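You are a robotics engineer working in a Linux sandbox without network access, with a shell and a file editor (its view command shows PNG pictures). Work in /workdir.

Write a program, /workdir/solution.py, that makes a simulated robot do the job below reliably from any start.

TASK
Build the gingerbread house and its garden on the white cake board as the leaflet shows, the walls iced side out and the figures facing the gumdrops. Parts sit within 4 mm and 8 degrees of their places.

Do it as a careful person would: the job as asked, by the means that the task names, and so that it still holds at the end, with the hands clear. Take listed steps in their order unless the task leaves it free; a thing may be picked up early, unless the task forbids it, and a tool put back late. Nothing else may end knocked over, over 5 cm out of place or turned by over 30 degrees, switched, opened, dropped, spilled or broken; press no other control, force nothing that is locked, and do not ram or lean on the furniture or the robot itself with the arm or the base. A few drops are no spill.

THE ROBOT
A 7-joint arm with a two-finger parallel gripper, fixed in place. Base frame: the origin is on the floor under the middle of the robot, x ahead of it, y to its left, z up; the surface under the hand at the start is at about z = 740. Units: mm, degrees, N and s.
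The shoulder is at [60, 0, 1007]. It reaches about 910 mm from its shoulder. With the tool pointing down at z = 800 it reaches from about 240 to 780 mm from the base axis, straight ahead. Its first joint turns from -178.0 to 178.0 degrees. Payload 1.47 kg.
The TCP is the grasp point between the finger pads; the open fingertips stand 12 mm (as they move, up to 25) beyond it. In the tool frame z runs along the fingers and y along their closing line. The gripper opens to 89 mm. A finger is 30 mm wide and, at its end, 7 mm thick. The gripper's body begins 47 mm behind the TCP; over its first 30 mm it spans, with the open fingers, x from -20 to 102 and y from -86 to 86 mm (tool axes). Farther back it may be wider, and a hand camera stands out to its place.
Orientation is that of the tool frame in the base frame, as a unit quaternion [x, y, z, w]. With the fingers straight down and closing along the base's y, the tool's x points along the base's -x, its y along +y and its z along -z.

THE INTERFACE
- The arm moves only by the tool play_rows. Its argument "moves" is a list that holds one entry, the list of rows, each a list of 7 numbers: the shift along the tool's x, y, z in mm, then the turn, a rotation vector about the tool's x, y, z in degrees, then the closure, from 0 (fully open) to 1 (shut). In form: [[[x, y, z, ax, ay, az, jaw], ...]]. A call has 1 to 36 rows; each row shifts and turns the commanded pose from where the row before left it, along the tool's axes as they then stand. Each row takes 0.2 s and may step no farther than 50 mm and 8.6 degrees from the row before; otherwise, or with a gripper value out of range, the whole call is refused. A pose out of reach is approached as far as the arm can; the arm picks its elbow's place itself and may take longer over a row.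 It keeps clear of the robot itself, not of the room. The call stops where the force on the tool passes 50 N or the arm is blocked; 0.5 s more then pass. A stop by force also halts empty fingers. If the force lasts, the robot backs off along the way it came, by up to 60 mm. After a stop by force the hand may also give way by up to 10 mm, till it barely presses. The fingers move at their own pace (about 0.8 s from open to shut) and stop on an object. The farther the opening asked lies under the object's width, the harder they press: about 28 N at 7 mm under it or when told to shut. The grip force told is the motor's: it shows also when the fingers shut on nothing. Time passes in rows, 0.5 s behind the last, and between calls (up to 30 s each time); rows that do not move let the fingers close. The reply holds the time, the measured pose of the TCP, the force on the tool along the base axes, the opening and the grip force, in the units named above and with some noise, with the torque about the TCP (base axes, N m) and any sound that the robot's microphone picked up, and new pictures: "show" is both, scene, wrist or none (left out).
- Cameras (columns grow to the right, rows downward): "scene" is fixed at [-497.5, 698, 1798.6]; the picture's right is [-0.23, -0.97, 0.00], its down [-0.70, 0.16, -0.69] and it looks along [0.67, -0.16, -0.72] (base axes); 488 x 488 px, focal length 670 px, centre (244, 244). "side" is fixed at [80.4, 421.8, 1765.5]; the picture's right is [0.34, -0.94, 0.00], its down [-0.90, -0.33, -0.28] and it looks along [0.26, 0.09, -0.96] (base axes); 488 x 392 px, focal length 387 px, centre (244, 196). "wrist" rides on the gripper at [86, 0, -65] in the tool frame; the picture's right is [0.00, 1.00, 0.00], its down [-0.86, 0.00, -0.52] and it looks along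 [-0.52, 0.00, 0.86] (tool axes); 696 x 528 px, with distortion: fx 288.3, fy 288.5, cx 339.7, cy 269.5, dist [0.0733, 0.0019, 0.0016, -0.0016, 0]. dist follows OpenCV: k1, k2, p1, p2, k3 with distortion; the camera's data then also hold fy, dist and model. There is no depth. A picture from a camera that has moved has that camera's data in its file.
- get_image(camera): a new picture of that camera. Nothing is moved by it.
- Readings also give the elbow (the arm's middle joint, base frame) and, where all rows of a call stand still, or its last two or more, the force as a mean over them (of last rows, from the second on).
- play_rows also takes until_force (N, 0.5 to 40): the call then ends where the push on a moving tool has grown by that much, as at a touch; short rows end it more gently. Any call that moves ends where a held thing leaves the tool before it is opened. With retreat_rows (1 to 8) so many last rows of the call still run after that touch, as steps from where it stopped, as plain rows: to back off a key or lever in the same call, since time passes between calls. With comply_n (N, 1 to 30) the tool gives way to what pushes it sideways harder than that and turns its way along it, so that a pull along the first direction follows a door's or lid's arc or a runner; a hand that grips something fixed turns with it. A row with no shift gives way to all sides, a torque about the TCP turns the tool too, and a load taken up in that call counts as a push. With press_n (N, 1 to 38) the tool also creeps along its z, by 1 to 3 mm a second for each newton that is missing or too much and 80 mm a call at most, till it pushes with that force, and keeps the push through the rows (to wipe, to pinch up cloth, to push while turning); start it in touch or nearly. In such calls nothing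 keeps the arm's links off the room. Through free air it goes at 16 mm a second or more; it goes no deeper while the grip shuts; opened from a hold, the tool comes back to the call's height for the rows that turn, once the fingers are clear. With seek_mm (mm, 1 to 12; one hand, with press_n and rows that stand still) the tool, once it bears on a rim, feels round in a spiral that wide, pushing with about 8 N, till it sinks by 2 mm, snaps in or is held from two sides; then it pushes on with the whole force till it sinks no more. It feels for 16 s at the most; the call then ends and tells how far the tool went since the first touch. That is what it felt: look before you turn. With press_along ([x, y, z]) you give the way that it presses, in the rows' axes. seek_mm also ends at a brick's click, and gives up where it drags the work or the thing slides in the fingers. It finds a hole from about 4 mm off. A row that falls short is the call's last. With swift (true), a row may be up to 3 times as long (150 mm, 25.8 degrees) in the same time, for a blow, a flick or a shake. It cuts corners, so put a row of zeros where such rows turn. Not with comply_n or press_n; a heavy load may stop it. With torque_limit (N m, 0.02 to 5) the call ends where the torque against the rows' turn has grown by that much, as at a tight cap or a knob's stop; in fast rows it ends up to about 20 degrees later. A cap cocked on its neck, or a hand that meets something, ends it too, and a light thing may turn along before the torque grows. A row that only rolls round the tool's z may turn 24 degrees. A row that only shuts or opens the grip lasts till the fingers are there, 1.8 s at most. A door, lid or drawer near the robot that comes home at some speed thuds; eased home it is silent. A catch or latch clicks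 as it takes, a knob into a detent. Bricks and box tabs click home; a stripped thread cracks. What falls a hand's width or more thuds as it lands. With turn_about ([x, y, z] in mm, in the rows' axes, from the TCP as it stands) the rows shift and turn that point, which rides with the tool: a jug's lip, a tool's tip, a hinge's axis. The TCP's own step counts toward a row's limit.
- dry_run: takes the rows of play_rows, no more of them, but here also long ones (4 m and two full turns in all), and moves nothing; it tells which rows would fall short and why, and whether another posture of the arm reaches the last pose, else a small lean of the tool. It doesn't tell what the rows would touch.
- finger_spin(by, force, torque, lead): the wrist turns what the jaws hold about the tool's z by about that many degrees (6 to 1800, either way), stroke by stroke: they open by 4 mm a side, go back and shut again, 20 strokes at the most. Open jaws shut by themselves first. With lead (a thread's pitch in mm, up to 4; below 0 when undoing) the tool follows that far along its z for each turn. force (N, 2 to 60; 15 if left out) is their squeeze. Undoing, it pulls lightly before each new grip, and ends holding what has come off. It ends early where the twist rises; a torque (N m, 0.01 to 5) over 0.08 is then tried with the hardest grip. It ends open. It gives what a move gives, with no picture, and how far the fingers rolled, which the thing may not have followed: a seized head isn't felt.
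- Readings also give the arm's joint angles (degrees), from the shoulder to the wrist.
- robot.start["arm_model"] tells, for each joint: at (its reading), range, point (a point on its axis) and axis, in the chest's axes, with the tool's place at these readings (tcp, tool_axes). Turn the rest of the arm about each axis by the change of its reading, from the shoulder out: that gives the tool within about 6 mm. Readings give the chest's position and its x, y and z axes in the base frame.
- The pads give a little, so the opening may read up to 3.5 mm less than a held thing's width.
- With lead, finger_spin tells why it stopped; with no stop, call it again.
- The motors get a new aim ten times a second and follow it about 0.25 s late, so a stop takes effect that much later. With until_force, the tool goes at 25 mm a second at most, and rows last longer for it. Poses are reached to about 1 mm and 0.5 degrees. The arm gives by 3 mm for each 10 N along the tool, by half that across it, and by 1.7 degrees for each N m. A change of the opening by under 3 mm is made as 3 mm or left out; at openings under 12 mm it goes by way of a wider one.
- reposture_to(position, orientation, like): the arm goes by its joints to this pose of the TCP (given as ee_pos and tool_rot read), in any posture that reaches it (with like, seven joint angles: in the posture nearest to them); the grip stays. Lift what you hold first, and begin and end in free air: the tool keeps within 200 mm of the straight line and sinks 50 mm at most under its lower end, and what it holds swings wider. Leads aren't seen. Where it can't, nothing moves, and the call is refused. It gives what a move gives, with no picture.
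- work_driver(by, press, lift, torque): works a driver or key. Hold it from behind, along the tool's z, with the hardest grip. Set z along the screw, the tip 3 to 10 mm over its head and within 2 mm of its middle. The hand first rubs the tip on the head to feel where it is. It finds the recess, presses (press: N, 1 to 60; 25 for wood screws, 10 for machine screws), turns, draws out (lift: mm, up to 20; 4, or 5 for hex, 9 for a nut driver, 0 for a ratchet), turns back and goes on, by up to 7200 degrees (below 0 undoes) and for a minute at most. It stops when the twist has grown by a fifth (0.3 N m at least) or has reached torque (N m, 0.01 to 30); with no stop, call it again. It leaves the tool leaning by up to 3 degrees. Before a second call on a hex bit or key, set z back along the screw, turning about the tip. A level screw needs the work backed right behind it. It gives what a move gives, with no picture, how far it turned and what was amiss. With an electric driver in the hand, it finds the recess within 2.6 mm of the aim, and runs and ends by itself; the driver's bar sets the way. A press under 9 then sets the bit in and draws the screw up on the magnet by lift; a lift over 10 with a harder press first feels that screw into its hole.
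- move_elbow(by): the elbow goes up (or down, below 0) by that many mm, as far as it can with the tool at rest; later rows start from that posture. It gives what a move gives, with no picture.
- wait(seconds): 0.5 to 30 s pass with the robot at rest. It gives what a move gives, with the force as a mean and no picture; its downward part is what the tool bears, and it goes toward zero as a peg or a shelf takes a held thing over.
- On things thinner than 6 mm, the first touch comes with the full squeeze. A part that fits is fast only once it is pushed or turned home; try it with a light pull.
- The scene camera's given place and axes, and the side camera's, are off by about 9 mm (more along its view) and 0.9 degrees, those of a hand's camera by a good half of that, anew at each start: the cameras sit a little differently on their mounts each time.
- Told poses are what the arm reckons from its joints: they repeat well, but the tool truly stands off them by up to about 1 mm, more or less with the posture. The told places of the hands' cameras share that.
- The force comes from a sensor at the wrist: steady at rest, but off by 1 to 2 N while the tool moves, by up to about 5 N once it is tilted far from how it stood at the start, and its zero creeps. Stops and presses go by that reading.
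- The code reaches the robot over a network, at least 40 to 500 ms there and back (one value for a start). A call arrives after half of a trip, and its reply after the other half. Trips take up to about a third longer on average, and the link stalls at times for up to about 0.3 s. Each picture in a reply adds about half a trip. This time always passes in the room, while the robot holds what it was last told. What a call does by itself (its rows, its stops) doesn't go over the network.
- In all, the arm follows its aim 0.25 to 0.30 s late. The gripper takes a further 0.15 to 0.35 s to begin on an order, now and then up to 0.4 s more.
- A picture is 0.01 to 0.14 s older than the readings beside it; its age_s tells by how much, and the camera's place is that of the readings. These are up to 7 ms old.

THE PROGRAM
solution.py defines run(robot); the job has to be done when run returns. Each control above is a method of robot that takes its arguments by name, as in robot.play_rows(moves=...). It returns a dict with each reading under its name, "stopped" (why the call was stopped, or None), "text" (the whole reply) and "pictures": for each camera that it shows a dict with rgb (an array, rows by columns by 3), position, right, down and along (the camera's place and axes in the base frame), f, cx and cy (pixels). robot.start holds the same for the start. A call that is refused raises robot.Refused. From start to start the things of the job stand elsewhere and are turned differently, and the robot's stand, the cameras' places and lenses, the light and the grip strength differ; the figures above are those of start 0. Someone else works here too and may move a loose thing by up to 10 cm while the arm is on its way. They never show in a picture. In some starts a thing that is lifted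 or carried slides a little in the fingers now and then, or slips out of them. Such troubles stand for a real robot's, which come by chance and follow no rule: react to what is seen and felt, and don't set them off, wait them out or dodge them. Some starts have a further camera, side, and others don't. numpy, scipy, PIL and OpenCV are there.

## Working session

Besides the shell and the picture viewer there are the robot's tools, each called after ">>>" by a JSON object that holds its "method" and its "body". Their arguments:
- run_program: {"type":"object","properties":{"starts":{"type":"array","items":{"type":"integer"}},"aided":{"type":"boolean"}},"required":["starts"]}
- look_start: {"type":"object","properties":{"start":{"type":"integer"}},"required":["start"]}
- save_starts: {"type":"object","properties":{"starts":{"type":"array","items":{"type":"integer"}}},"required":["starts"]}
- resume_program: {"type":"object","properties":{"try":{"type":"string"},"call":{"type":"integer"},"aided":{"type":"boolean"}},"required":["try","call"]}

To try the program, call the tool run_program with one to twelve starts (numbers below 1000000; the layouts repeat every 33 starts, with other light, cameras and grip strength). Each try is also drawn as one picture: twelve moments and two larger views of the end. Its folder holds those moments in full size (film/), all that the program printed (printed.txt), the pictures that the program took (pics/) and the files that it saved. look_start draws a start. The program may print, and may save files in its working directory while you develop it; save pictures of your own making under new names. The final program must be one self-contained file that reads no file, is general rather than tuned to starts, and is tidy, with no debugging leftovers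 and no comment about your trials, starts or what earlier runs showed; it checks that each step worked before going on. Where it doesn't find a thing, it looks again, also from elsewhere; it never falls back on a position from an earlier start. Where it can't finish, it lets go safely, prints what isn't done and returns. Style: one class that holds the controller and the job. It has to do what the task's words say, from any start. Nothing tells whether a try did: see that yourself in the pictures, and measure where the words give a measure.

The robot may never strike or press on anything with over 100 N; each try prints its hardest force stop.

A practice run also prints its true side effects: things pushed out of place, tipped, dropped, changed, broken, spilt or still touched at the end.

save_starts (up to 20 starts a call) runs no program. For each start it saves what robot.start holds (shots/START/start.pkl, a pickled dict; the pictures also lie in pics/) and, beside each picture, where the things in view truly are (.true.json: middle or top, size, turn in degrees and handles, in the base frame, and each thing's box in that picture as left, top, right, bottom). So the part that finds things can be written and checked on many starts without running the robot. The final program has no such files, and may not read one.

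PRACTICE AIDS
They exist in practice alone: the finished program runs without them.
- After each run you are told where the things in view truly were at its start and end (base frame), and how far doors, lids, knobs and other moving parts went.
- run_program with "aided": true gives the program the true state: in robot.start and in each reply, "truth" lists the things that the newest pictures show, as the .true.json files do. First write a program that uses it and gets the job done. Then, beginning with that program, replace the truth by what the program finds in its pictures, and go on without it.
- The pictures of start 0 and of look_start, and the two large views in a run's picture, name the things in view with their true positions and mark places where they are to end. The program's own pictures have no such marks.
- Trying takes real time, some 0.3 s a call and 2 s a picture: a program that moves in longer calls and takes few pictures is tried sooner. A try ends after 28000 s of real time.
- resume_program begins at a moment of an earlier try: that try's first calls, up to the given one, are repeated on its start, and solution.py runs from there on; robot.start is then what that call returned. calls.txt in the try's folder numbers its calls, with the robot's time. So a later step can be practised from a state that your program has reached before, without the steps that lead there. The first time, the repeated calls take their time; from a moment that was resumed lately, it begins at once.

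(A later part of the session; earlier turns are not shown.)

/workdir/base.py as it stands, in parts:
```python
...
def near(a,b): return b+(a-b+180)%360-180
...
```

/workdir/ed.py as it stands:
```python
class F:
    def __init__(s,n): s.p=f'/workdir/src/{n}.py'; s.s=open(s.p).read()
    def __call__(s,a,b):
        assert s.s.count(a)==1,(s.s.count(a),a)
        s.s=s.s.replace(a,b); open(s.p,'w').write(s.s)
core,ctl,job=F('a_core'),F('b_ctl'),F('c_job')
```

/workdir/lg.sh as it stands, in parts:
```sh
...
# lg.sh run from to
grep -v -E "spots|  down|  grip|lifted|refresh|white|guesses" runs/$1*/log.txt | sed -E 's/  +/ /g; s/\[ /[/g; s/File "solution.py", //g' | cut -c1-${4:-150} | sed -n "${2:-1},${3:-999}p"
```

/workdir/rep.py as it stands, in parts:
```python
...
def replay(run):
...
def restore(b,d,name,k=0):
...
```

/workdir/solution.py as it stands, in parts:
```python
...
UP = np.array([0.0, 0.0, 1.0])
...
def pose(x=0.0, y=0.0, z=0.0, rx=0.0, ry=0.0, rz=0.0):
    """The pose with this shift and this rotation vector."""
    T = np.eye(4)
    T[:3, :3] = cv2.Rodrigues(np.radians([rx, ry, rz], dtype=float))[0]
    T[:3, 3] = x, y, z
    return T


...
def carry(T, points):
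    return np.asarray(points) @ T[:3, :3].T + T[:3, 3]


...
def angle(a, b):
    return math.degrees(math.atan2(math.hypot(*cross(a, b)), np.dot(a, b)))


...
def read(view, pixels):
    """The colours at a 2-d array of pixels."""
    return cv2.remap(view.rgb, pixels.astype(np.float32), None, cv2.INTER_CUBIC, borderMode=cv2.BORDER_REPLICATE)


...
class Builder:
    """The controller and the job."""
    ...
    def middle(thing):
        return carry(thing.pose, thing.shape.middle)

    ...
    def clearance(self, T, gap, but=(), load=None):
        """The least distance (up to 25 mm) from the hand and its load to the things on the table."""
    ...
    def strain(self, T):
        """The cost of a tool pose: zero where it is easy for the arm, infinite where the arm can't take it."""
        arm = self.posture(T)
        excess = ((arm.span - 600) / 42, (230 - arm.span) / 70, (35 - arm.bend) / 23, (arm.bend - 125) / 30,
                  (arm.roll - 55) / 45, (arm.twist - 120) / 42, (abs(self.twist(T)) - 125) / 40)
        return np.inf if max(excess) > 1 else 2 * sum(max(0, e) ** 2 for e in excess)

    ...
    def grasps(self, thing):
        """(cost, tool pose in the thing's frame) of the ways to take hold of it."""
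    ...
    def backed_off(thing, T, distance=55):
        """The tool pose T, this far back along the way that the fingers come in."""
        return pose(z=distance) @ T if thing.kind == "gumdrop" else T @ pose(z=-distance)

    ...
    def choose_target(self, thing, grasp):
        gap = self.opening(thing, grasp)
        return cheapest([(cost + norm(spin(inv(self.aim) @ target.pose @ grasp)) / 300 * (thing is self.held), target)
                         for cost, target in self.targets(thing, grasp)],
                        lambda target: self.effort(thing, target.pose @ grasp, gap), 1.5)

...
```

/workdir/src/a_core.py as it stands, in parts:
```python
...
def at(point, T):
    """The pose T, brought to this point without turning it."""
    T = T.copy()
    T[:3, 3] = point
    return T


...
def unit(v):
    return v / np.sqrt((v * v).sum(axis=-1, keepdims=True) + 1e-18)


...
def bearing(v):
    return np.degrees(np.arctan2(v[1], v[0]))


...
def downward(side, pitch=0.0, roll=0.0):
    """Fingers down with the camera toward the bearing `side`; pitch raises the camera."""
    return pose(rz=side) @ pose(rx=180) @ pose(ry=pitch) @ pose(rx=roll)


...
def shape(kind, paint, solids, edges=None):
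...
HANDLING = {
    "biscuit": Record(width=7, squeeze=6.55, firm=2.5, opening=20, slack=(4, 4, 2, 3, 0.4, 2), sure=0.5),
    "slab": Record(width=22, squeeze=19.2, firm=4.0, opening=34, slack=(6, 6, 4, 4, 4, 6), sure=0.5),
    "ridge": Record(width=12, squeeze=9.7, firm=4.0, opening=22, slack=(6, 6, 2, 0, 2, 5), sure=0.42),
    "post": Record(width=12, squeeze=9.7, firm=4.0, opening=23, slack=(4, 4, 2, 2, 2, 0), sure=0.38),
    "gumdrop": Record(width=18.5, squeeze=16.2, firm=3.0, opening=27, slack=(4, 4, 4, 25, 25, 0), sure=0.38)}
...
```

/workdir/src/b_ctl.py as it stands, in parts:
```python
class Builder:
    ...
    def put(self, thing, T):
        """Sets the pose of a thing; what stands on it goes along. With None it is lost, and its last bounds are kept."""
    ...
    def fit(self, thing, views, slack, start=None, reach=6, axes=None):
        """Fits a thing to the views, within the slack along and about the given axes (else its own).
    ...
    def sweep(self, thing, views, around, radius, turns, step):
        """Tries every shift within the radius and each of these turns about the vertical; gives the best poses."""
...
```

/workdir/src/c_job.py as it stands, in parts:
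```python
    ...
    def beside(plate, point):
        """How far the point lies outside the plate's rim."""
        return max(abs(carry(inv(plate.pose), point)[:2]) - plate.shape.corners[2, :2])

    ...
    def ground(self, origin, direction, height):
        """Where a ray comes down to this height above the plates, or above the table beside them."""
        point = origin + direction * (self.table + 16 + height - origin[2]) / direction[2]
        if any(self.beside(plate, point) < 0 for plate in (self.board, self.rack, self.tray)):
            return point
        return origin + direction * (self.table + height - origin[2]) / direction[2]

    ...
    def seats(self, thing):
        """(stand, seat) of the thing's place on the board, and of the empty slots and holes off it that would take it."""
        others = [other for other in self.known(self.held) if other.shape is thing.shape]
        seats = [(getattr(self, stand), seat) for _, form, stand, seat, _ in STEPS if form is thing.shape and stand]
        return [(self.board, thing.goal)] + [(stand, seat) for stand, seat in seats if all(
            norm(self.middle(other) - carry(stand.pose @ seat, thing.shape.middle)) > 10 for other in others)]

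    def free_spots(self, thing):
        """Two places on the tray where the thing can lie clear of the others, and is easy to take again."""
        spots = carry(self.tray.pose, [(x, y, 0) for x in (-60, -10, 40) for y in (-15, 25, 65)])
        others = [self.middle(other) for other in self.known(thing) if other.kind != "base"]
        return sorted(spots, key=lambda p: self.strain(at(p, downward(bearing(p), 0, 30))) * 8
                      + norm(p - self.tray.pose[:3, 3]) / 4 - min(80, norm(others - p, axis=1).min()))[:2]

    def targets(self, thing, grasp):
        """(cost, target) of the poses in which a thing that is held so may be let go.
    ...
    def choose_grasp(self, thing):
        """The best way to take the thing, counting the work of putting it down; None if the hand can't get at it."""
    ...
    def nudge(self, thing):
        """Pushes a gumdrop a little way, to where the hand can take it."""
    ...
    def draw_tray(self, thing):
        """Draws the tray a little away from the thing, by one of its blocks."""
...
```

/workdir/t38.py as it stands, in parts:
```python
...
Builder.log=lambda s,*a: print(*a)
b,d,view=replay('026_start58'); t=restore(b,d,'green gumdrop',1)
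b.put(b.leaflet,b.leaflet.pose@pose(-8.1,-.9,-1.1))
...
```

>>> {"method": "run_program", "body": {"starts": [58,59,62,67]}}

```text
start 58: the program ran to its end; ended at 654 s after 282 calls; force stops 0; side effects: none; picture: runs/027_start58/film.png
truly, at the start (base frame, mm): slotted cake board middle [410.0, 382.0, 748.0], turned -45.0 degrees; back gable middle [235.0, 677.0, 804.0], turned -45.0 degrees; door gable middle [186.0, 627.0, 804.0], turned -45.0 degrees; gingerbread wall middle [121.0, 593.0, 779.0], turned -45.0 degrees; gingerbread wall middle [211.0, 503.0, 779.0], turned -45.0 degrees; gingerbread tree middle [330.0, 582.0, 786.0], turned -45.0 degrees; gingerbread tree middle [281.0, 532.0, 786.0], turned -45.0 degrees; gingerbread man middle [156.0, 467.0, 779.0], turned -45.0 degrees; gingerbread snowman middle [85.0, 537.0, 780.0], turned -45.0 degrees; roof slab middle [638.0, 256.0, 767.0], turned -45.0 degrees; roof slab middle [574.0, 192.0, 767.0], turned -45.0 degrees; long candy stick middle [523.0, 141.0, 768.0], turned 45.0 degrees; short candy stick middle [742.0, 170.0, 775.0], turned 135.0 degrees; short candy stick middle [709.0, 136.0, 775.0], turned 135.0 degrees; short candy stick middle [675.0, 102.0, 775.0], turned 135.0 degrees; short candy stick middle [641.0, 68.0, 775.0], turned 135.0 degrees
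truly, at the end (base frame, mm): slotted cake board middle [410.0, 382.0, 748.0], turned -45.0 degrees; back gable middle [474.0, 446.0, 804.0], turned 135.0 degrees; door gable middle [403.0, 375.0, 804.0], turned -45.0 degrees; gingerbread wall middle [476.0, 374.0, 779.0], turned 45.0 degrees; gingerbread wall middle [402.0, 446.0, 779.0], turned -135.0 degrees; gingerbread tree middle [330.0, 582.0, 786.0], turned -45.0 degrees; gingerbread tree middle [281.0, 532.0, 786.0], turned -45.0 degrees; gingerbread man middle [156.0, 467.0, 779.0], turned -45.0 degrees; gingerbread snowman middle [85.0, 537.0, 780.0], turned -45.0 degrees; roof slab middle [409.0, 438.0, 844.0], turned -135.0 degrees; roof slab middle [466.0, 382.0, 844.0], turned 45.0 degrees; long candy stick middle [439.0, 412.0, 869.0], turned 135.0 degrees; short candy stick middle [742.0, 169.0, 775.0], turned 135.0 degrees; short candy stick middle [708.0, 136.0, 775.0], turned 135.0 degrees; short candy stick middle [674.0, 102.0, 775.0], turned 135.0 degrees; short candy stick middle [611.0, 188.0, 762.0], turned 105.0 degrees
Not done: back left post, back right post, front left post, front right post, left tree, right tree, man, snowman, red gumdrop, yellow gumdrop, green gumdrop, orange gumdrop, purple gumdrop. Last trouble: it slipped out of the fingers.
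cpu 32 calls 282 shots 93

start 59: the program ran to its end; ended at 891 s after 303 calls; force stops 0; side effects: none; picture: runs/027_start59/film.png
truly, at the start (base frame, mm): slotted cake board middle [410.0, 311.0, 748.0], turned -45.0 degrees; back gable middle [235.0, 606.0, 804.0], turned -45.0 degrees; door gable middle [186.0, 556.0, 804.0], turned -45.0 degrees; gingerbread wall middle [121.0, 523.0, 779.0], turned -45.0 degrees; gingerbread wall middle [211.0, 432.0, 779.0], turned -45.0 degrees; gingerbread tree middle [330.0, 511.0, 786.0], turned -45.0 degrees; gingerbread tree middle [281.0, 462.0, 786.0], turned -45.0 degrees; gingerbread man middle [156.0, 396.0, 779.0], turned -45.0 degrees; gingerbread snowman middle [85.0, 467.0, 780.0], turned -45.0 degrees; roof slab middle [603.0, 265.0, 767.0], turned 133.0 degrees; roof slab middle [574.0, 122.0, 767.0], turned -45.0 degrees; long candy stick middle [523.0, 70.0, 768.0], turned 45.0 degrees; short candy stick middle [742.0, 99.0, 775.0], turned 135.0 degrees; short candy stick middle [709.0, 65.0, 775.0], turned 135.0 degrees; short candy stick middle [675.0, 31.0, 775.0], turned 135.0 degrees; short candy stick middle [641.0, -3.0, 775.0], turned 135.0 degrees
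truly, at the end (base frame, mm): slotted cake board middle [410.0, 311.0, 748.0], turned -45.0 degrees; back gable middle [474.0, 375.0, 804.0], turned 135.0 degrees; door gable middle [404.0, 304.0, 804.0], turned -45.0 degrees; gingerbread wall middle [475.0, 304.0, 779.0], turned 45.0 degrees; gingerbread wall middle [401.0, 376.0, 779.0], turned -135.0 degrees; gingerbread tree middle [330.0, 511.0, 786.0], turned -45.0 degrees; gingerbread tree middle [281.0, 462.0, 786.0], turned -45.0 degrees; gingerbread man middle [156.0, 396.0, 779.0], turned -45.0 degrees; gingerbread snowman middle [85.0, 467.0, 780.0], turned -45.0 degrees; roof slab middle [411.0, 368.0, 844.0], turned -134.0 degrees; roof slab middle [467.0, 311.0, 844.0], turned 46.0 degrees; long candy stick middle [452.0, 311.0, 854.0], turned 145.0 degrees; short candy stick middle [742.0, 99.0, 775.0], turned 135.0 degrees; short candy stick middle [708.0, 65.0, 775.0], turned 135.0 degrees; short candy stick middle [675.0, 31.0, 775.0], turned 135.0 degrees; short candy stick middle [641.0, -3.0, 775.0], turned 135.0 degrees
Not done: ridge stick, back left post, back right post, front left post, front right post, left tree, right tree, man, snowman, red gumdrop, yellow gumdrop, green gumdrop, orange gumdrop, purple gumdrop. Last trouble: it was not found.
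cpu 87 calls 300 shots 196

start 62: the program ran to its end; ended at 854 s after 379 calls; force stops 0; side effects: none; picture: runs/027_start62/film.png
truly, at the start (base frame, mm): slotted cake board middle [375.0, 346.0, 748.0], turned -45.0 degrees; back gable middle [200.0, 641.0, 804.0], turned -45.0 degrees; door gable middle [151.0, 592.0, 804.0], turned -45.0 degrees; gingerbread wall middle [86.0, 558.0, 779.0], turned -45.0 degrees; gingerbread wall middle [176.0, 467.0, 779.0], turned -45.0 degrees; gingerbread tree middle [295.0, 547.0, 786.0], turned -45.0 degrees; gingerbread tree middle [245.0, 497.0, 786.0], turned -45.0 degrees; gingerbread man middle [120.0, 431.0, 779.0], turned -45.0 degrees; gingerbread snowman middle [50.0, 502.0, 780.0], turned -45.0 degrees; roof slab middle [602.0, 221.0, 767.0], turned -45.0 degrees; roof slab middle [539.0, 157.0, 767.0], turned -45.0 degrees; long candy stick middle [487.0, 105.0, 768.0], turned 45.0 degrees; short candy stick middle [707.0, 134.0, 775.0], turned 135.0 degrees; short candy stick middle [673.0, 100.0, 775.0], turned 135.0 degrees; short candy stick middle [639.0, 66.0, 775.0], turned 135.0 degrees; short candy stick middle [605.0, 33.0, 775.0], turned 135.0 degrees
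truly, at the end (base frame, mm): slotted cake board middle [375.0, 346.0, 748.0], turned -45.0 degrees; back gable middle [438.0, 410.0, 804.0], turned 135.0 degrees; door gable middle [367.0, 339.0, 804.0], turned -45.0 degrees; gingerbread wall middle [440.0, 338.0, 779.0], turned 45.0 degrees; gingerbread wall middle [367.0, 411.0, 779.0], turned -135.0 degrees; gingerbread tree middle [295.0, 547.0, 786.0], turned -45.0 degrees; gingerbread tree middle [245.0, 497.0, 786.0], turned -45.0 degrees; gingerbread man middle [120.0, 431.0, 779.0], turned -45.0 degrees; gingerbread snowman middle [50.0, 502.0, 780.0], turned -45.0 degrees; roof slab middle [375.0, 403.0, 844.0], turned -135.0 degrees; roof slab middle [431.0, 347.0, 844.0], turned 45.0 degrees; long candy stick middle [403.0, 376.0, 869.0], turned 135.0 degrees; short candy stick middle [707.0, 134.0, 775.0], turned 135.0 degrees; short candy stick middle [348.0, 313.0, 786.0], turned 126.0 degrees; short candy stick middle [515.0, 332.0, 776.0], turned 164.0 degrees; short candy stick middle [359.0, 487.0, 776.0], turned 147.0 degrees
Not done: front left post, front right post, left tree, right tree, man, snowman, red gumdrop, yellow gumdrop, green gumdrop, orange gumdrop, purple gumdrop. Last trouble: it was not found.
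cpu 44 calls 372 shots 166

start 67: the program ran to its end; ended at 442 s after 174 calls; force stops 0; side effects: none; picture: runs/027_start67/film.png
truly, at the start (base frame, mm): slotted cake board middle [460.0, -70.0, 748.0], turned -90.0 degrees; back gable middle [545.0, 262.0, 804.0], turned -90.0 degrees; door gable middle [475.0, 262.0, 804.0], turned -90.0 degrees; gingerbread wall middle [405.0, 284.0, 779.0], turned -90.0 degrees; gingerbread wall middle [405.0, 156.0, 779.0], turned -90.0 degrees; gingerbread tree middle [545.0, 128.0, 786.0], turned -90.0 degrees; gingerbread tree middle [475.0, 128.0, 786.0], turned -90.0 degrees; gingerbread man middle [340.0, 170.0, 779.0], turned -90.0 degrees; gingerbread snowman middle [340.0, 270.0, 780.0], turned -90.0 degrees; roof slab middle [530.0, -346.0, 767.0], turned -94.0 degrees; roof slab middle [440.0, -340.0, 767.0], turned -94.0 degrees; long candy stick middle [367.0, -336.0, 768.0], turned -4.0 degrees; short candy stick middle [535.0, -482.0, 775.0], turned 86.0 degrees; short candy stick middle [487.0, -479.0, 775.0], turned 86.0 degrees; short candy stick middle [439.0, -476.0, 775.0], turned 86.0 degrees; short candy stick middle [391.0, -473.0, 775.0], turned 86.0 degrees
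truly, at the end (base frame, mm): slotted cake board middle [460.0, -70.0, 748.0], turned -90.0 degrees; back gable middle [551.0, -70.0, 804.0], turned 90.0 degrees; door gable middle [450.0, -69.0, 804.0], turned -90.0 degrees; gingerbread wall middle [501.0, -122.0, 779.0], turned 0.0 degrees; gingerbread wall middle [501.0, -18.0, 779.0], turned 180.0 degrees; gingerbread tree middle [545.0, 128.0, 786.0], turned -90.0 degrees; gingerbread tree middle [475.0, 128.0, 786.0], turned -90.0 degrees; gingerbread man middle [340.0, 170.0, 779.0], turned -90.0 degrees; gingerbread snowman middle [340.0, 270.0, 780.0], turned -90.0 degrees; roof slab middle [501.0, -109.0, 844.0], turned 0.0 degrees; roof slab middle [501.0, -29.0, 844.0], turned 180.0 degrees; long candy stick middle [448.0, -246.0, 746.0], turned -94.0 degrees; short candy stick middle [535.0, -482.0, 775.0], turned 86.0 degrees; short candy stick middle [487.0, -479.0, 775.0], turned 86.0 degrees; short candy stick middle [439.0, -476.0, 775.0], turned 86.0 degrees; short candy stick middle [391.0, -473.0, 775.0], turned 86.0 degrees
Not done: ridge stick, back left post, back right post, front left post, front right post, left tree, right tree, man, snowman, red gumdrop, yellow gumdrop, green gumdrop, orange gumdrop, purple gumdrop. Last trouble: the hand can't get at it.
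cpu 26 calls 170 shots 58
```

```bash
cd /workdir && for s in 58 62 67; do echo "=== $s"; sed -n '/DROP/,$p' runs/027_start$s/log.txt | grep -v -E "refresh|tight|spots|lifted|unwound" | sed -E 's/ +/ /g; s/\[ /[/g; s/File "solution.py", //g; s/array//g; s/stopped in row.*measured one.\]//' | cut -c1-135 | head -$([ $s = 67 ] && echo 10 || echo 62); done
```

```text
=== 58
[146 376s] DROP ridge stick [96.12 -10.15 134.54]
[147 377s] LOST None ['heard: thud'] 23.9 0.0
[147 377s] ERROR it slipped out of the fingers [' line 615, in move', ' line 1710, in _drop_play', ' line 599, in play']
[147 377s] == ridge stick 1
[147 377s] FIND ridge stick
[150 390s] stick [(([70.09, 49.22, 4.86]), 0.11), (([70.2 , 26.45, 4.96]), 0.1), (([97.21, -11.12, 5.72]), 0.73), (([71.2 , 26.44, 5.86
[150 390s] grasp ridge stick 10.19 side 55.43 tilt 19.88 span 533.19 room 1.61 [-7.32 -0. 29.81] 
[152 400s] measure ridge stick [469.88 304.82 761.1 ] [-0.96 0.26 -0.45] [0. -0.64 -0.41] 0.68 False
[154 404s] down [0.21 0.01 0.49] None [-0.3, 0.5, -0.1]
[156 407s] grip 9.7 12.0 4.2
[157 408s] place ridge stick board side 90.0 tilt 20.03 room 4.39 lean 0.0 868.63
[158 413s] hold 0.51 [0.04 0.04 0.02] [0. 0.02 0.02] loose 0.66 [1.95 0.04 0.54] [-0.03 1.94 -0.05] 4.2
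[162 420s] laid [0.32 0.44 0.58] STOP [-0.9, 0.4, -0.1]
[165 426s] CHECK ridge stick [0.99 0.37 -0.07] [0. -0.06 -0.12] 0.84
[165 426s] == back left post 0
[165 426s] grasp back left post 1.82 side 105.08 tilt 0.0 span 509.84 room 20.98 [-0. -0. 56.88] 
[167 434s] measure back left post [639.6 67.41 744.49] [-0.45 -0.3 -0.45] [-0.54 0.62 -0. ] 0.88 False
[169 438s] down [-0.41 0.57 -0.54] None [-0.2, 0.3, -0.1]
[172 442s] grip 9.7 12.0 5.5
[173 443s] place back left post board side 150.0 tilt 0.35 room 8.07 lean 0.0 746.0
[174 446s] DROP back left post [270.72 -24.33 192.19]
[175 448s] LOST None ['heard: thud'] 24.3 0.1
[175 448s] ERROR it slipped out of the fingers [' line 615, in move', ' line 1710, in _drop_play', ' line 599, in play']
[175 448s] == back left post 1
[175 448s] FIND back left post
[182 465s] stick [(([264.44, -48.5 , 6.75]), 0.33), (([266.45, -49.15, 6.53]), 0.32), (([263.61, -48.23, 6.69]), 0.36), (([267.62, -49.
[183 467s] stick [(([281.84, 1.44, 3.08]), 0.33), (([268.2 , -36.61, 6.54]), 0.26), (([269.1, -36.5, 6.8]), 0.27), (([283.35, 5.09, 2.8
[186 476s] stick [(([282.38, 4.69, 5.62]), 0.91), (([282.38, 4.67, 5.64]), 0.9), (([282.37, 4.65, 5.63]), 0.91), (([282.38, 4.68, 5.66]
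[186 476s] grasp back left post 32.19 side 68.76 tilt 0.0 span 501.39 room 1.24 [-24. 0. 20.63] 
[188 482s] measure back left post [585.43 173.07 761.9 ] [-0.45 0.13 0.17] [-0.01 0.38 0. ] 0.91 False
[190 487s] down [0.19 0.47 0.27] None [-0.1, 0.5, -0.3]
[192 489s] grip 9.7 11.6 6.8
[193 491s] place back left post tray side 60.1 tilt 0.0 room 1.55 lean 89.72 761.79
[194 492s] hold 0.85 [-0.17 0.18 -0.06] [-0.02 0.05 0.08] loose 0.84 [-0.14 0.16 -0.18] [-0.02 0.37 0.09] 6.8
[197 498s] laid [-0.38 -0.04 0.09] STOP [-0.1, 0.4, 0.0]
[199 502s] == back left post 2
[199 502s] grasp back left post 31.01 side 60.07 tilt 0.0 span 500.12 room 1.58 [-24. -0. 20.62] 
[201 507s] measure back left post [581.53 179.17 761.45] [0.13 0.43 -0.3 ] [0.35 0.04 -0. ] 0.91 False
[203 512s] down [0.19 0.19 -0.14] None [-0.2, 0.4, -0.2]
[205 514s] grip 9.7 11.6 11.4
[206 515s] place back left post tray side 60.1 tilt 0.0 room 1.76 lean 89.51 761.47
[207 517s] hold 0.83 [0.24 0.03 0.2 ] [-0. 0. 0.02] loose 0.85 [0.01 0.05 0.64] [-0.01 -0.42 0.03] 11.1
[210 522s] laid [-0.1 0.48 0.03] STOP [-0.1, 0.3, 0.1]
[212 526s] == back left post 3
[212 526s] grasp back left post 31.22 side 60.1 tilt 0.0 span 500.06 room 1.5 [-24. -0. 20.66] 
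[214 531s] measure back left post [581.62 178.95 761.28] [-0.04 0.23 -0.23] [0.35 0.08 -0. ] 0.91 False
[216 536s] down [0.04 0.36 -0.4 ] None [0.0, 0.1, -0.2]
[218 538s] grip 9.7 12.0 3.6
[220 541s] grip 9.2 12.0 6.4
[221 542s] place back left post tray side 60.1 tilt 0.0 room 1.75 lean 89.49 761.23
[222 544s] hold 0.83 [-0.02 0.12 -0.08] [-0.01 -0.07 0.04] loose 0.85 [-0.04 0.12 -0.1 ] [-0.02 -0.52 0.06] 6.5
[225 549s] laid [0.08 -0.1 0.09] STOP [-0.1, 0.2, 0.0]
[227 552s] == back left post 4
[227 552s] grasp back left post 31.24 side 60.1 tilt 0.0 span 500.21 room 1.49 [-24. 0. 20.66] 
[229 558s] measure back left post [581.14 181.57 761.51] [-0.13 2.92 -0.15] [0.4 0.22 0. ] 0.9 False
[231 562s] down [-0.15 -0.41 0.07] None [0.0, 0.2, -0.1]
[233 565s] grip 9.7 11.6 3.5
[235 567s] grip 9.2 11.6 6.0
[236 569s] place back left post tray side 60.1 tilt 0.0 room 1.48 lean 89.5 761.39
[237 570s] hold 0.79 [0.26 0.23 0.17] [-0.02 -0.03 0.07] loose 0.84 [0.12 0.24 0.61] [-0.04 -0.75 0.11] 5.9
[240 576s] laid [0.19 -0.26 0.07] STOP [-0.2, 0.2, 0.1]
[242 579s] == back left post 5
=== 62
[170 423s] DROP ridge stick [145.63 -36.94 134.42]
[171 424s] LOST None ['heard: thud'] 23.9 0.1
[171 424s] ERROR it slipped out of the fingers [' line 615, in move', ' line 1710, in _drop_play', ' line 599, in play']
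[171 424s] == ridge stick 1
[171 424s] FIND ridge stick
[174 431s] stick [(([122.69, -50.35, -4.48]), 0.31), (([124.85, -51.03, -7.25]), 0.32), (([155.14, -35.54, -10.46]), 0.49), (([160.08, 
[175 434s] stick [(([123.58, -49.24, -0.97]), 0.3), (([123.6 , -49.29, -1.18]), 0.31), (([122.07, -50.6 , -5.58]), 0.28), (([174.4 , -3
[177 440s] stick [(([148.81, -18.85, 6.29]), 0.87), (([148.81, -18.84, 6.27]), 0.87), (([148.81, -18.86, 6.28]), 0.87), (([148.8 , -18.
[177 440s] grasp ridge stick 6.31 side 146.19 tilt 0.08 span 385.93 room 1.27 [18. -0. 21.88] 
[179 445s] measure ridge stick [467.23 227.07 761.56] [-0.56 -0.08 -0.25] [0. -0.15 -0.06] 0.86 False
[181 449s] down [-0.08 -0.05 -0.18] None [0.8, -0.1, 0.0]
[183 452s] grip 9.7 11.5 11.5
[184 453s] place ridge stick board side 90.0 tilt 0.05 room 4.62 lean 0.0 868.33
[185 456s] hold 0.69 [0.19 0.2 -0.05] [-0.03 0.08 0.11] loose 0.79 [-0.26 0.19 0.77] [-0.03 3.11 0.11] 11.8
[188 462s] laid [0.57 0.3 0.93] STOP [0.5, 0.2, 0.3]
[191 467s] CHECK ridge stick [0.57 0.29 0.05] [-0. -0.07 0.16] 0.9
[191 467s] == back left post 0
[191 467s] grasp back left post 1.85 side 75.04 tilt 0.0 span 471.93 room 19.11 [-0. -0. 56.88] 
[193 473s] measure back left post [605.39 31.81 744.23] [0.43 -0.27 -0.64] [-0.07 -0.12 -0. ] 0.9 False
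[195 478s] down [-1. 0.63 -1.09] None [0.7, 0.0, 0.3]
[197 480s] grip 9.7 12.0 10.9
[198 481s] place back left post board side 30.0 tilt 0.07 room 8.16 lean 0.0 745.56
[199 483s] DROP back left post [384.23 -59.87 192.37]
[200 484s] LOST None [] 23.9 0.1
[200 484s] ERROR it slipped out of the fingers [' line 615, in move', ' line 1710, in _drop_play', ' line 599, in play']
[200 484s] == back left post 1
[200 484s] FIND back left post
[203 492s] stick [(([361.79, -58.13, 5.97]), 0.93), (([361.78, -58.11, 5.94]), 0.92), (([361.81, -58.14, 6. ]), 0.93), (([361.78, -58.1
[205 500s] gumdrop green gumdrop [338.49 -82.11 9.56] axis [0.01 0.01 1. ] 0.8 next 0.61
[205 500s] grasp green gumdrop 3.15 side 90.0 tilt 0.0 span 423.44 room 2.16 [0. 0. 18.96] 0.52
[206 504s] measure green gumdrop [556.64 48.39 765.11] [0.17 -0.15 -0.03] [-1.1 -1.42 0. ] 0.83 (0.9656508465107763, 44)
[208 508s] down [-0.16 0.39 -0.43] None [0.7, -0.1, 0.1]
[210 510s] grip 16.2 18.5 5.2
[211 511s] place green gumdrop tray side 90.0 tilt 0.16 room 4.2 lean 0.0 765.36
[212 513s] hold 0.74 [0.04 0.04 -0.01] [-0. 0.02 0. ] loose 0.78 [0.55 0.07 -0.58] [-0.01 0.4 -0. ] 5.3
[215 518s] laid [-0.16 0.15 -0.24] STOP [1.0, 0.0, 0.2]
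[217 522s] == back left post 2
[217 522s] grasp back left post 18.56 side -0.23 tilt 30.0 span 565.36 room 1.3 [20.61 0. 16.61] 
[219 530s] measure back left post [610.53 27.77 761.22] [0.51 0.38 0.39] [0.42 -0.1 -0. ] 0.93 False
[221 534s] down [0.1 -0.61 0.2 ] None [0.8, -0.1, -0.2]
[223 536s] grip 9.7 12.0 11.6
[226 547s] squared [0.04 0. 0.52] [106.31 -27.69 0. ]
[227 548s] place back left post tray side 134.92 tilt 59.6 room 13.88 lean 0.0 744.55
[228 550s] hold 0.63 [-0.21 0.02 -0.16] [-0.01 -0.04 -0.02] loose 0.65 [-0.05 -0.01 -0.9 ] [-0. 0.07 -0.01] 11.5
[237 560s] peck [0. 0.] [-0.1 0.07] 0.32 STOP [0.9, 0.0, 0.3]
[242 567s] peck [0.6 -0.4] [0.46 -0.24] 4.14 free [0.9, -0.2, 0.0]
[243 569s] seated [-0.06 0.19 -0.02] None [1.0, 0.0, 0.6]
[245 572s] == back left post 3
[245 572s] grasp back left post 2.05 side 105.02 tilt 0.0 span 472.17 room 20.98 [-0. -0. 56.88] 
[247 579s] measure back left post [606.11 31.79 744.41] [-0.29 -0.65 -0.13] [0.25 0.05 0. ] 0.93 False
[249 583s] down [0.14 -0.26 -0.31] None [0.7, -0.2, 0.3]
[251 585s] grip 9.7 12.0 10.4
[252 587s] place back left post board side 150.0 tilt 0.17 room 8.56 lean 0.0 745.56
[253 592s] hold 0.5 [-0.06 0.01 -0.09] [-0.02 0.03 0. ] loose 0.43 [-0.02 -0.01 -1.33] [-0.02 1.05 0. ] 10.8
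[262 604s] peck [0. 0.] [-0.13 -0.07] 4.43 free [0.8, -0.2, 0.2]
[263 606s] seated [0.49 -0.5 -0.33] STOP [0.9, 0.0, 0.5]
[266 612s] CHECK back left post [-0.07 0.03 -0.26] [-0.4 -0.47 0. ] 0.67
[266 612s] == back right post 0
[266 612s] grasp back right post 2.19 side 119.96 tilt 0.0 span 508.77 room 19.42 [-0. -0. 56.88] 
[268 620s] measure back right post [639.33 66.07 744.39] [-0.31 0.23 -0.27] [-0.11 0.29 0. ] 0.9 False
[270 624s] down [0.41 0.5 0.67] None [0.5, 0.0, 0.3]
[272 626s] grip 9.7 12.0 11.4
=== 67
[150 384s] DROP ridge stick [61.42 9.2 135.08]
[151 386s] LOST None [] 24.1 0.1
[151 386s] ERROR it slipped out of the fingers [' line 615, in move', ' line 1710, in _drop_play', ' line 599, in play']
[151 386s] == ridge stick 1
[151 386s] FIND ridge stick
[154 398s] stick [(([176.53, -13.18, -9.9 ]), 0.86), (([176.52, -13.19, -9.91]), 0.86), (([175.92, -11.61, -8.84]), 0.75), (([172.82, -
[156 407s] gumdrop purple gumdrop [152.33 37.92 -6.7 ] axis [-0.85 -0.52 -0. ] 0.85 next 0.55
[156 407s] grasp purple gumdrop 43.66 side -165.0 tilt 45.0 span 569.16 room 3.27 [-11. 0. 21.46] 31.53
[157 413s] measure purple gumdrop [498.25 -221.89 748.61] [0.12 0.07 0.31] [-0.94 2.81 -0. ] 0.8 (0.8842341124464802, 46)
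[159 417s] down [-0.02 0.38 0.21] None [1.3, 0.7, -0.7]
```

```bash
cd /workdir && f() { grep -v -E "refresh|tight|spots|lifted|unwound" | sed -E 's/ +/ /g; s/\[ /[/g; s/File "solution.py", //g; s/array//g' | cut -c1-${1:-135}; }; tail -12 runs/027_start58/log.txt | f 200; echo; sed -n '/DROP ridge/,$p' runs/027_start67/log.txt | f | sed -n '11,26p'; cat > t40.py <<'E'
exec(open('rep.py').read())
Builder.log=lambda s,*a: print(*a)
b,d,view=replay('027_start58'); t=restore(b,d,'back left post',3)
print(carry(inv(b.tray.pose),b.middle(t)))
for c,g in b.grasps(t):
    T=t.pose@g; print(round(c,1),round(angle(T[:3,2],-UP)),round(T[2,0],1),round(b.strain(T),1),np.array([b.clearance(b.backed_off(t,T,k),23,(t,)) for k in (0,14,32,55)]),round(b.choose_target(t,g)[0],1))
E
python t40.py
```

```text
[266 624s] laid [0.36 0.33 -0.01] STOP [0.1, 0.2, 0.2]
[268 628s] == back left post 7
[268 628s] grasp back left post 31.23 side 60.06 tilt 0.0 span 500.15 room 1.5 [-24. 0. 20.66] 
[270 633s] measure back left post [581.71 179.31 761.11] [0.27 0.85 -0.15] [0.22 0.04 -0. ] 0.92 False
[272 637s] down [0. 0.64 0.35] None [0.1, 0.1, -0.1]
[274 640s] grip 9.7 11.6 6.8
[275 641s] place back left post tray side 60.1 tilt 0.0 room 1.39 lean 89.41 761.34
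[276 643s] hold 0.7 [-0.06 0.27 -0.1 ] [-0.03 -0.04 0.1 ] loose 0.81 [0.05 0.27 -0.46] [-0.04 -0.67 0.12] 6.3
[279 648s] laid [0.18 0.31 -0.01] STOP [-0.1, 0.2, 0.1]

[161 420s] grip 16.2 20.8 13.4
[162 421s] place purple gumdrop tray side -45.0 tilt 45.0 room 3.25 lean 93.09 765.05
[164 430s] hold 0.2 [0.08 -0.07 0.06] [0.01 0.02 0.01] loose 0.38 [0.26 0.01 1.13] [-0. 0.02 -0. ] 13.6
[167 436s] laid [0.35 -0.09 -0.23] STOP [-0.9, -0.3, 1.2]
[169 439s] == ridge stick 2
[169 439s] ERROR the hand can't get at it [' line 1346, in pick', ' line 1301, in measure', ' line 1205, in make_room']
[169 439s] == ridge stick 3
[169 439s] ERROR the hand can't get at it [' line 1346, in pick', ' line 1301, in measure', ' line 1205, in make_room']
[169 439s] == ridge stick 4
[169 439s] ERROR the hand can't get at it [' line 1346, in pick', ' line 1301, in measure', ' line 1205, in make_room']
[169 439s] == ridge stick 5
[169 439s] ERROR the hand can't get at it [' line 1346, in pick', ' line 1301, in measure', ' line 1205, in make_room']
[169 439s] == ridge stick 6
[169 439s] ERROR the hand can't get at it [' line 1346, in pick', ' line 1301, in measure', ' line 1205, in make_room']
[169 439s] == ridge stick 7
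[169 439s] ERROR the hand can't get at it [' line 1346, in pick', ' line 1301, in measure', ' line 1205, in make_room']
[-10.  25.   6.]
0.0 0 0.0 inf [ 1.86 15.86 25.   25.  ] 28.4
1.5 0 0.0 inf [ 1.78 15.78 25.   25.  ] 28.4
0.0 40 -0.6 inf [ 1.22 10.45  8.82  6.73] 15.2
1.5 40 -0.6 inf [ 1.15 11.87 15.41 13.33] 15.0
0.0 30 -0.5 inf [ 1.36 13.49 25.   25.  ] 15.0
1.5 30 -0.5 inf [ 1.29 13.41 25.   25.  ] 15.7
0.0 30 0.5 inf [ 1.36 13.49 25.   25.  ] inf
1.5 30 0.5 inf [ 1.29 13.41 25.   25.  ] inf
0.0 40 0.6 inf [ 1.22 11.95 25.   25.  ] 15.0
1.5 40 0.6 inf [ 1.15 11.87 25.   25.  ] 14.7
0.0 50 0.8 inf [1.1  9.63 9.06 8.93] 1.1
1.5 50 0.8 inf [ 1.03 10.02 13.25 13.33] 1.5
0.0 60 0.9 inf [ -6.98  -7.51  -8.34 -14.64] 0.5
1.5 60 0.9 inf [ -8.11  -5.83  -4.05 -10.68] 0.6
0.0 0 -0.0 0 [ 1.5 15.5 25.  25. ] 28.8
1.5 0 -0.0 0 [ 1.58 15.58 25.   25.  ] 28.7
0.0 40 -0.6 inf [ 0.86 11.59 25.   25.  ] 14.7
1.5 40 -0.6 inf [ 0.94 11.66 22.48 25.  ] 15.1
0.0 30 -0.5 inf [ 1.   13.13 25.   25.  ] 15.1
1.5 30 -0.5 inf [ 1.08 13.21 25.   25.  ] 15.8
0.0 30 0.5 inf [ 1.   13.13 25.   25.  ] inf
1.5 30 0.5 inf [ 1.08 13.21 25.   25.  ] inf
0.0 40 0.6 inf [ 0.86 11.59 25.   25.  ] 15.2
1.5 40 0.6 inf [ 0.94 11.66 25.   25.  ] 14.9
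0.0 50 0.8 inf [ 0.74  9.74 20.71 24.09] 1.3
1.5 50 0.8 inf [ 0.82  9.82 21.39 25.  ] 1.7
0.0 60 0.9 inf [ 0.64  7.64 14.22 22.28] 0.6
1.5 60 0.9 inf [-0.53  7.72 16.72 19.22] 0.7
```

```bash
cd /workdir && python - <<'E'
from ed import *
job('''                corner = self.middle(thing) + end * along * thing.pose[:3, 2] - 4.3 * UP
                lean = downward(bearing(-end * thing.pose[:3, 2]) + 180 * (pitch < 0), pitch)
                yield (21 - along) / 6, inv(thing.pose) @ at(corner, lean) @ pose(math.copysign(15, pitch), 0, -tip)
''','''                corner = self.middle(thing) + end * along * thing.pose[:3, 2]
                corner[2] = max(corner[2] - 5, self.ground(corner, -UP, 1.3)[2])
                lean = downward(bearing(-end * thing.pose[:3, 2]) + 180 * (pitch < 0), pitch)
                yield (21 - along) / 6, inv(thing.pose) @ at(corner, lean) @ pose(math.copysign(16, pitch), 0, -tip)
''')
job('''(0, -40, -30, 30, 40, 50, 60), (21, 12)):''','''(0, -40, -30, 35, 42, 50, 57), (21, 12)):''')
job('''                targets.append((30 - 4 * abs(T[:3, 2] @ unit(spot - self.shoulder)), Record(pose=T, stand=self.tray)))''',
'''                targets.append((30 + 4 * abs(T[:3, 2] @ unit(spot - self.shoulder)), Record(pose=T, stand=self.tray)))''')
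job('''        """Fits a stick that lies near this point, or is in a seat there."""
        slack = HANDLING[thing.kind].slack
        lying = pose(*self.ground(near, -UP, 6), ry=90 * (thing.kind == "post"))
        poses = self.sweep(thing, views, lying, 80, range(0, 180, 4), 2)[:4]
        poses += [stand.pose @ seat for stand, seat in self.seats(thing) if norm((stand.pose @ seat - lying)[:2, 3]) < 60]
        fits = [self.fit(thing, views, slack, T) for T in poses]
''','''        """Fits a stick that lies or stands near this point, on the table or on a plate, or is in a seat there."""
        poses = [stand.pose @ seat for stand, seat in self.seats(thing) if norm((stand.pose @ seat)[:2, 3] - near[:2]) < 60]
        for height in (self.table, self.table + 16):
            lying = pose(*near[:2], height + 6, ry=90 * (thing.kind == "post"))
            poses += self.sweep(thing, views, lying, 80, range(0, 180, 4), 2)[:3]
            poses += self.sweep(thing, views, pose(*near[:2], height), 60, [0], 2) if thing.kind == "post" else []
        fits = [self.fit(thing, views, HANDLING[thing.kind].slack, T) for T in poses]
''')
job('''        self.log("  stick", [(carry(inv(self.board.pose) @ T, thing.shape.middle), round(s, 2)) for T, s in fits])  #D''',
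'''        self.log("  stick", [(carry(inv(self.board.pose) @ T, thing.shape.middle).round(), round(s, 2)) for T, s in sorted(fits, key=lambda r: -r[1])[:2]])  #D''')
job('''        """Frees a gumdrop that lies in a tight spot, or takes up a gumdrop that is in the hand's way to a stick."""
        if thing.kind == "gumdrop":
            wedged = self.tray_pulls < 2 and 0 < self.beside(self.tray, thing.pose[:3, 3]) < 30
            return self.draw_tray(thing) if wedged else self.nudge(thing)
''','''        """Frees a part that lies in a tight spot, or takes up a gumdrop that is in the hand's way to a stick."""
        if self.tray_pulls < 2 and 0 < self.beside(self.tray, self.middle(thing)) < 30:
            return self.draw_tray(thing)
        if thing.kind == "gumdrop":
            return self.nudge(thing)
''')
job('''        x, y = carry(inv(self.tray.pose), thing.pose[:3, 3])[:2]''','''        x, y = carry(inv(self.tray.pose), self.middle(thing))[:2]''')
E
cat > t41.py <<'E'
exec(open('rep.py').read())
Builder.log=lambda s,*a: None
for run in ('026_start58','026_start60','026_start64','026_start67'):
    b,d,view=replay(run); t=restore(b,d,'back left post',0); t.on=None
    for sp in b.free_spots(t)[:1]+[carry(b.board.pose,(100,-20,0))]:
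        out=[]
        for a in range(0,180,15):
            T=pose(*(sp+6*UP),rz=bearing(sp-b.shoulder)+a)@pose(ry=90)@pose(z=-30); b.put(t,T)
            g=b.choose_grasp(t)
            out.append('--' if g is None else f"{angle((T@g)[:3,2],-UP)*np.sign((T@g)[2,0]):.0f}{'b' if b.choose_target(t,g)[1].stand is b.board else 't'}")
        print(run,round(norm((sp-b.shoulder)[:2])),*out)
E
python t41.py
```

```text
026_start58 547 0t 0t -30t 50b 50b 57b 57b 50b 50b 50b -30t -0t
026_start58 503 -- -- 35t 50b 50b 57b 57b 57b 50b -30t -30t -30t
026_start60 648 0t 0t 42t 50b 50b 57b 50b 50b 50b 50b -30t 0t
026_start60 562 -- -- -30t 50b 50b 57b 57b 50b -30t -30t -- --
026_start64 511 -30t -30t -30t 50b 50b 50b 50b 50b 50b 50b 35t -30t
026_start64 404 -- -- -- -- -- -- -- -- -- -- -- --
026_start67 548 0t 0t -30t 50b 50b 50b 57b 50b 50b 50b -30t -0t
026_start67 416 -40t -- 35t 50b 50b 50b 50b 57b 57b 57b -40t -40t
```

```bash
cd /workdir && python build.py c_job && wc -l solution.py src/*.py && cat build.py
```

```text
1701 lines
  1701 solution.py
   448 src/a_core.py
   450 src/b_ctl.py
   778 src/c_job.py
    14 src/x_drop.py
    61 src/x_grip.py
   488 src/x_joints.py
   474 src/x_shapes.py
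    34 src/x_survey.py
    25 src/z_debug.py
  4473 total
import sys,re
job=sys.argv[1]; final=len(sys.argv)>2
s=''.join(open(f'src/{n}.py').read() for n in ('a_core','b_ctl',job)+(() if final else ('z_debug',)))
if final: s=''.join(l for l in s.splitlines(True) if not l.rstrip().endswith('#D'))
open('solution.py','w').write(s); compile(s,'s','exec'); print(len(s.splitlines()),'lines')
```

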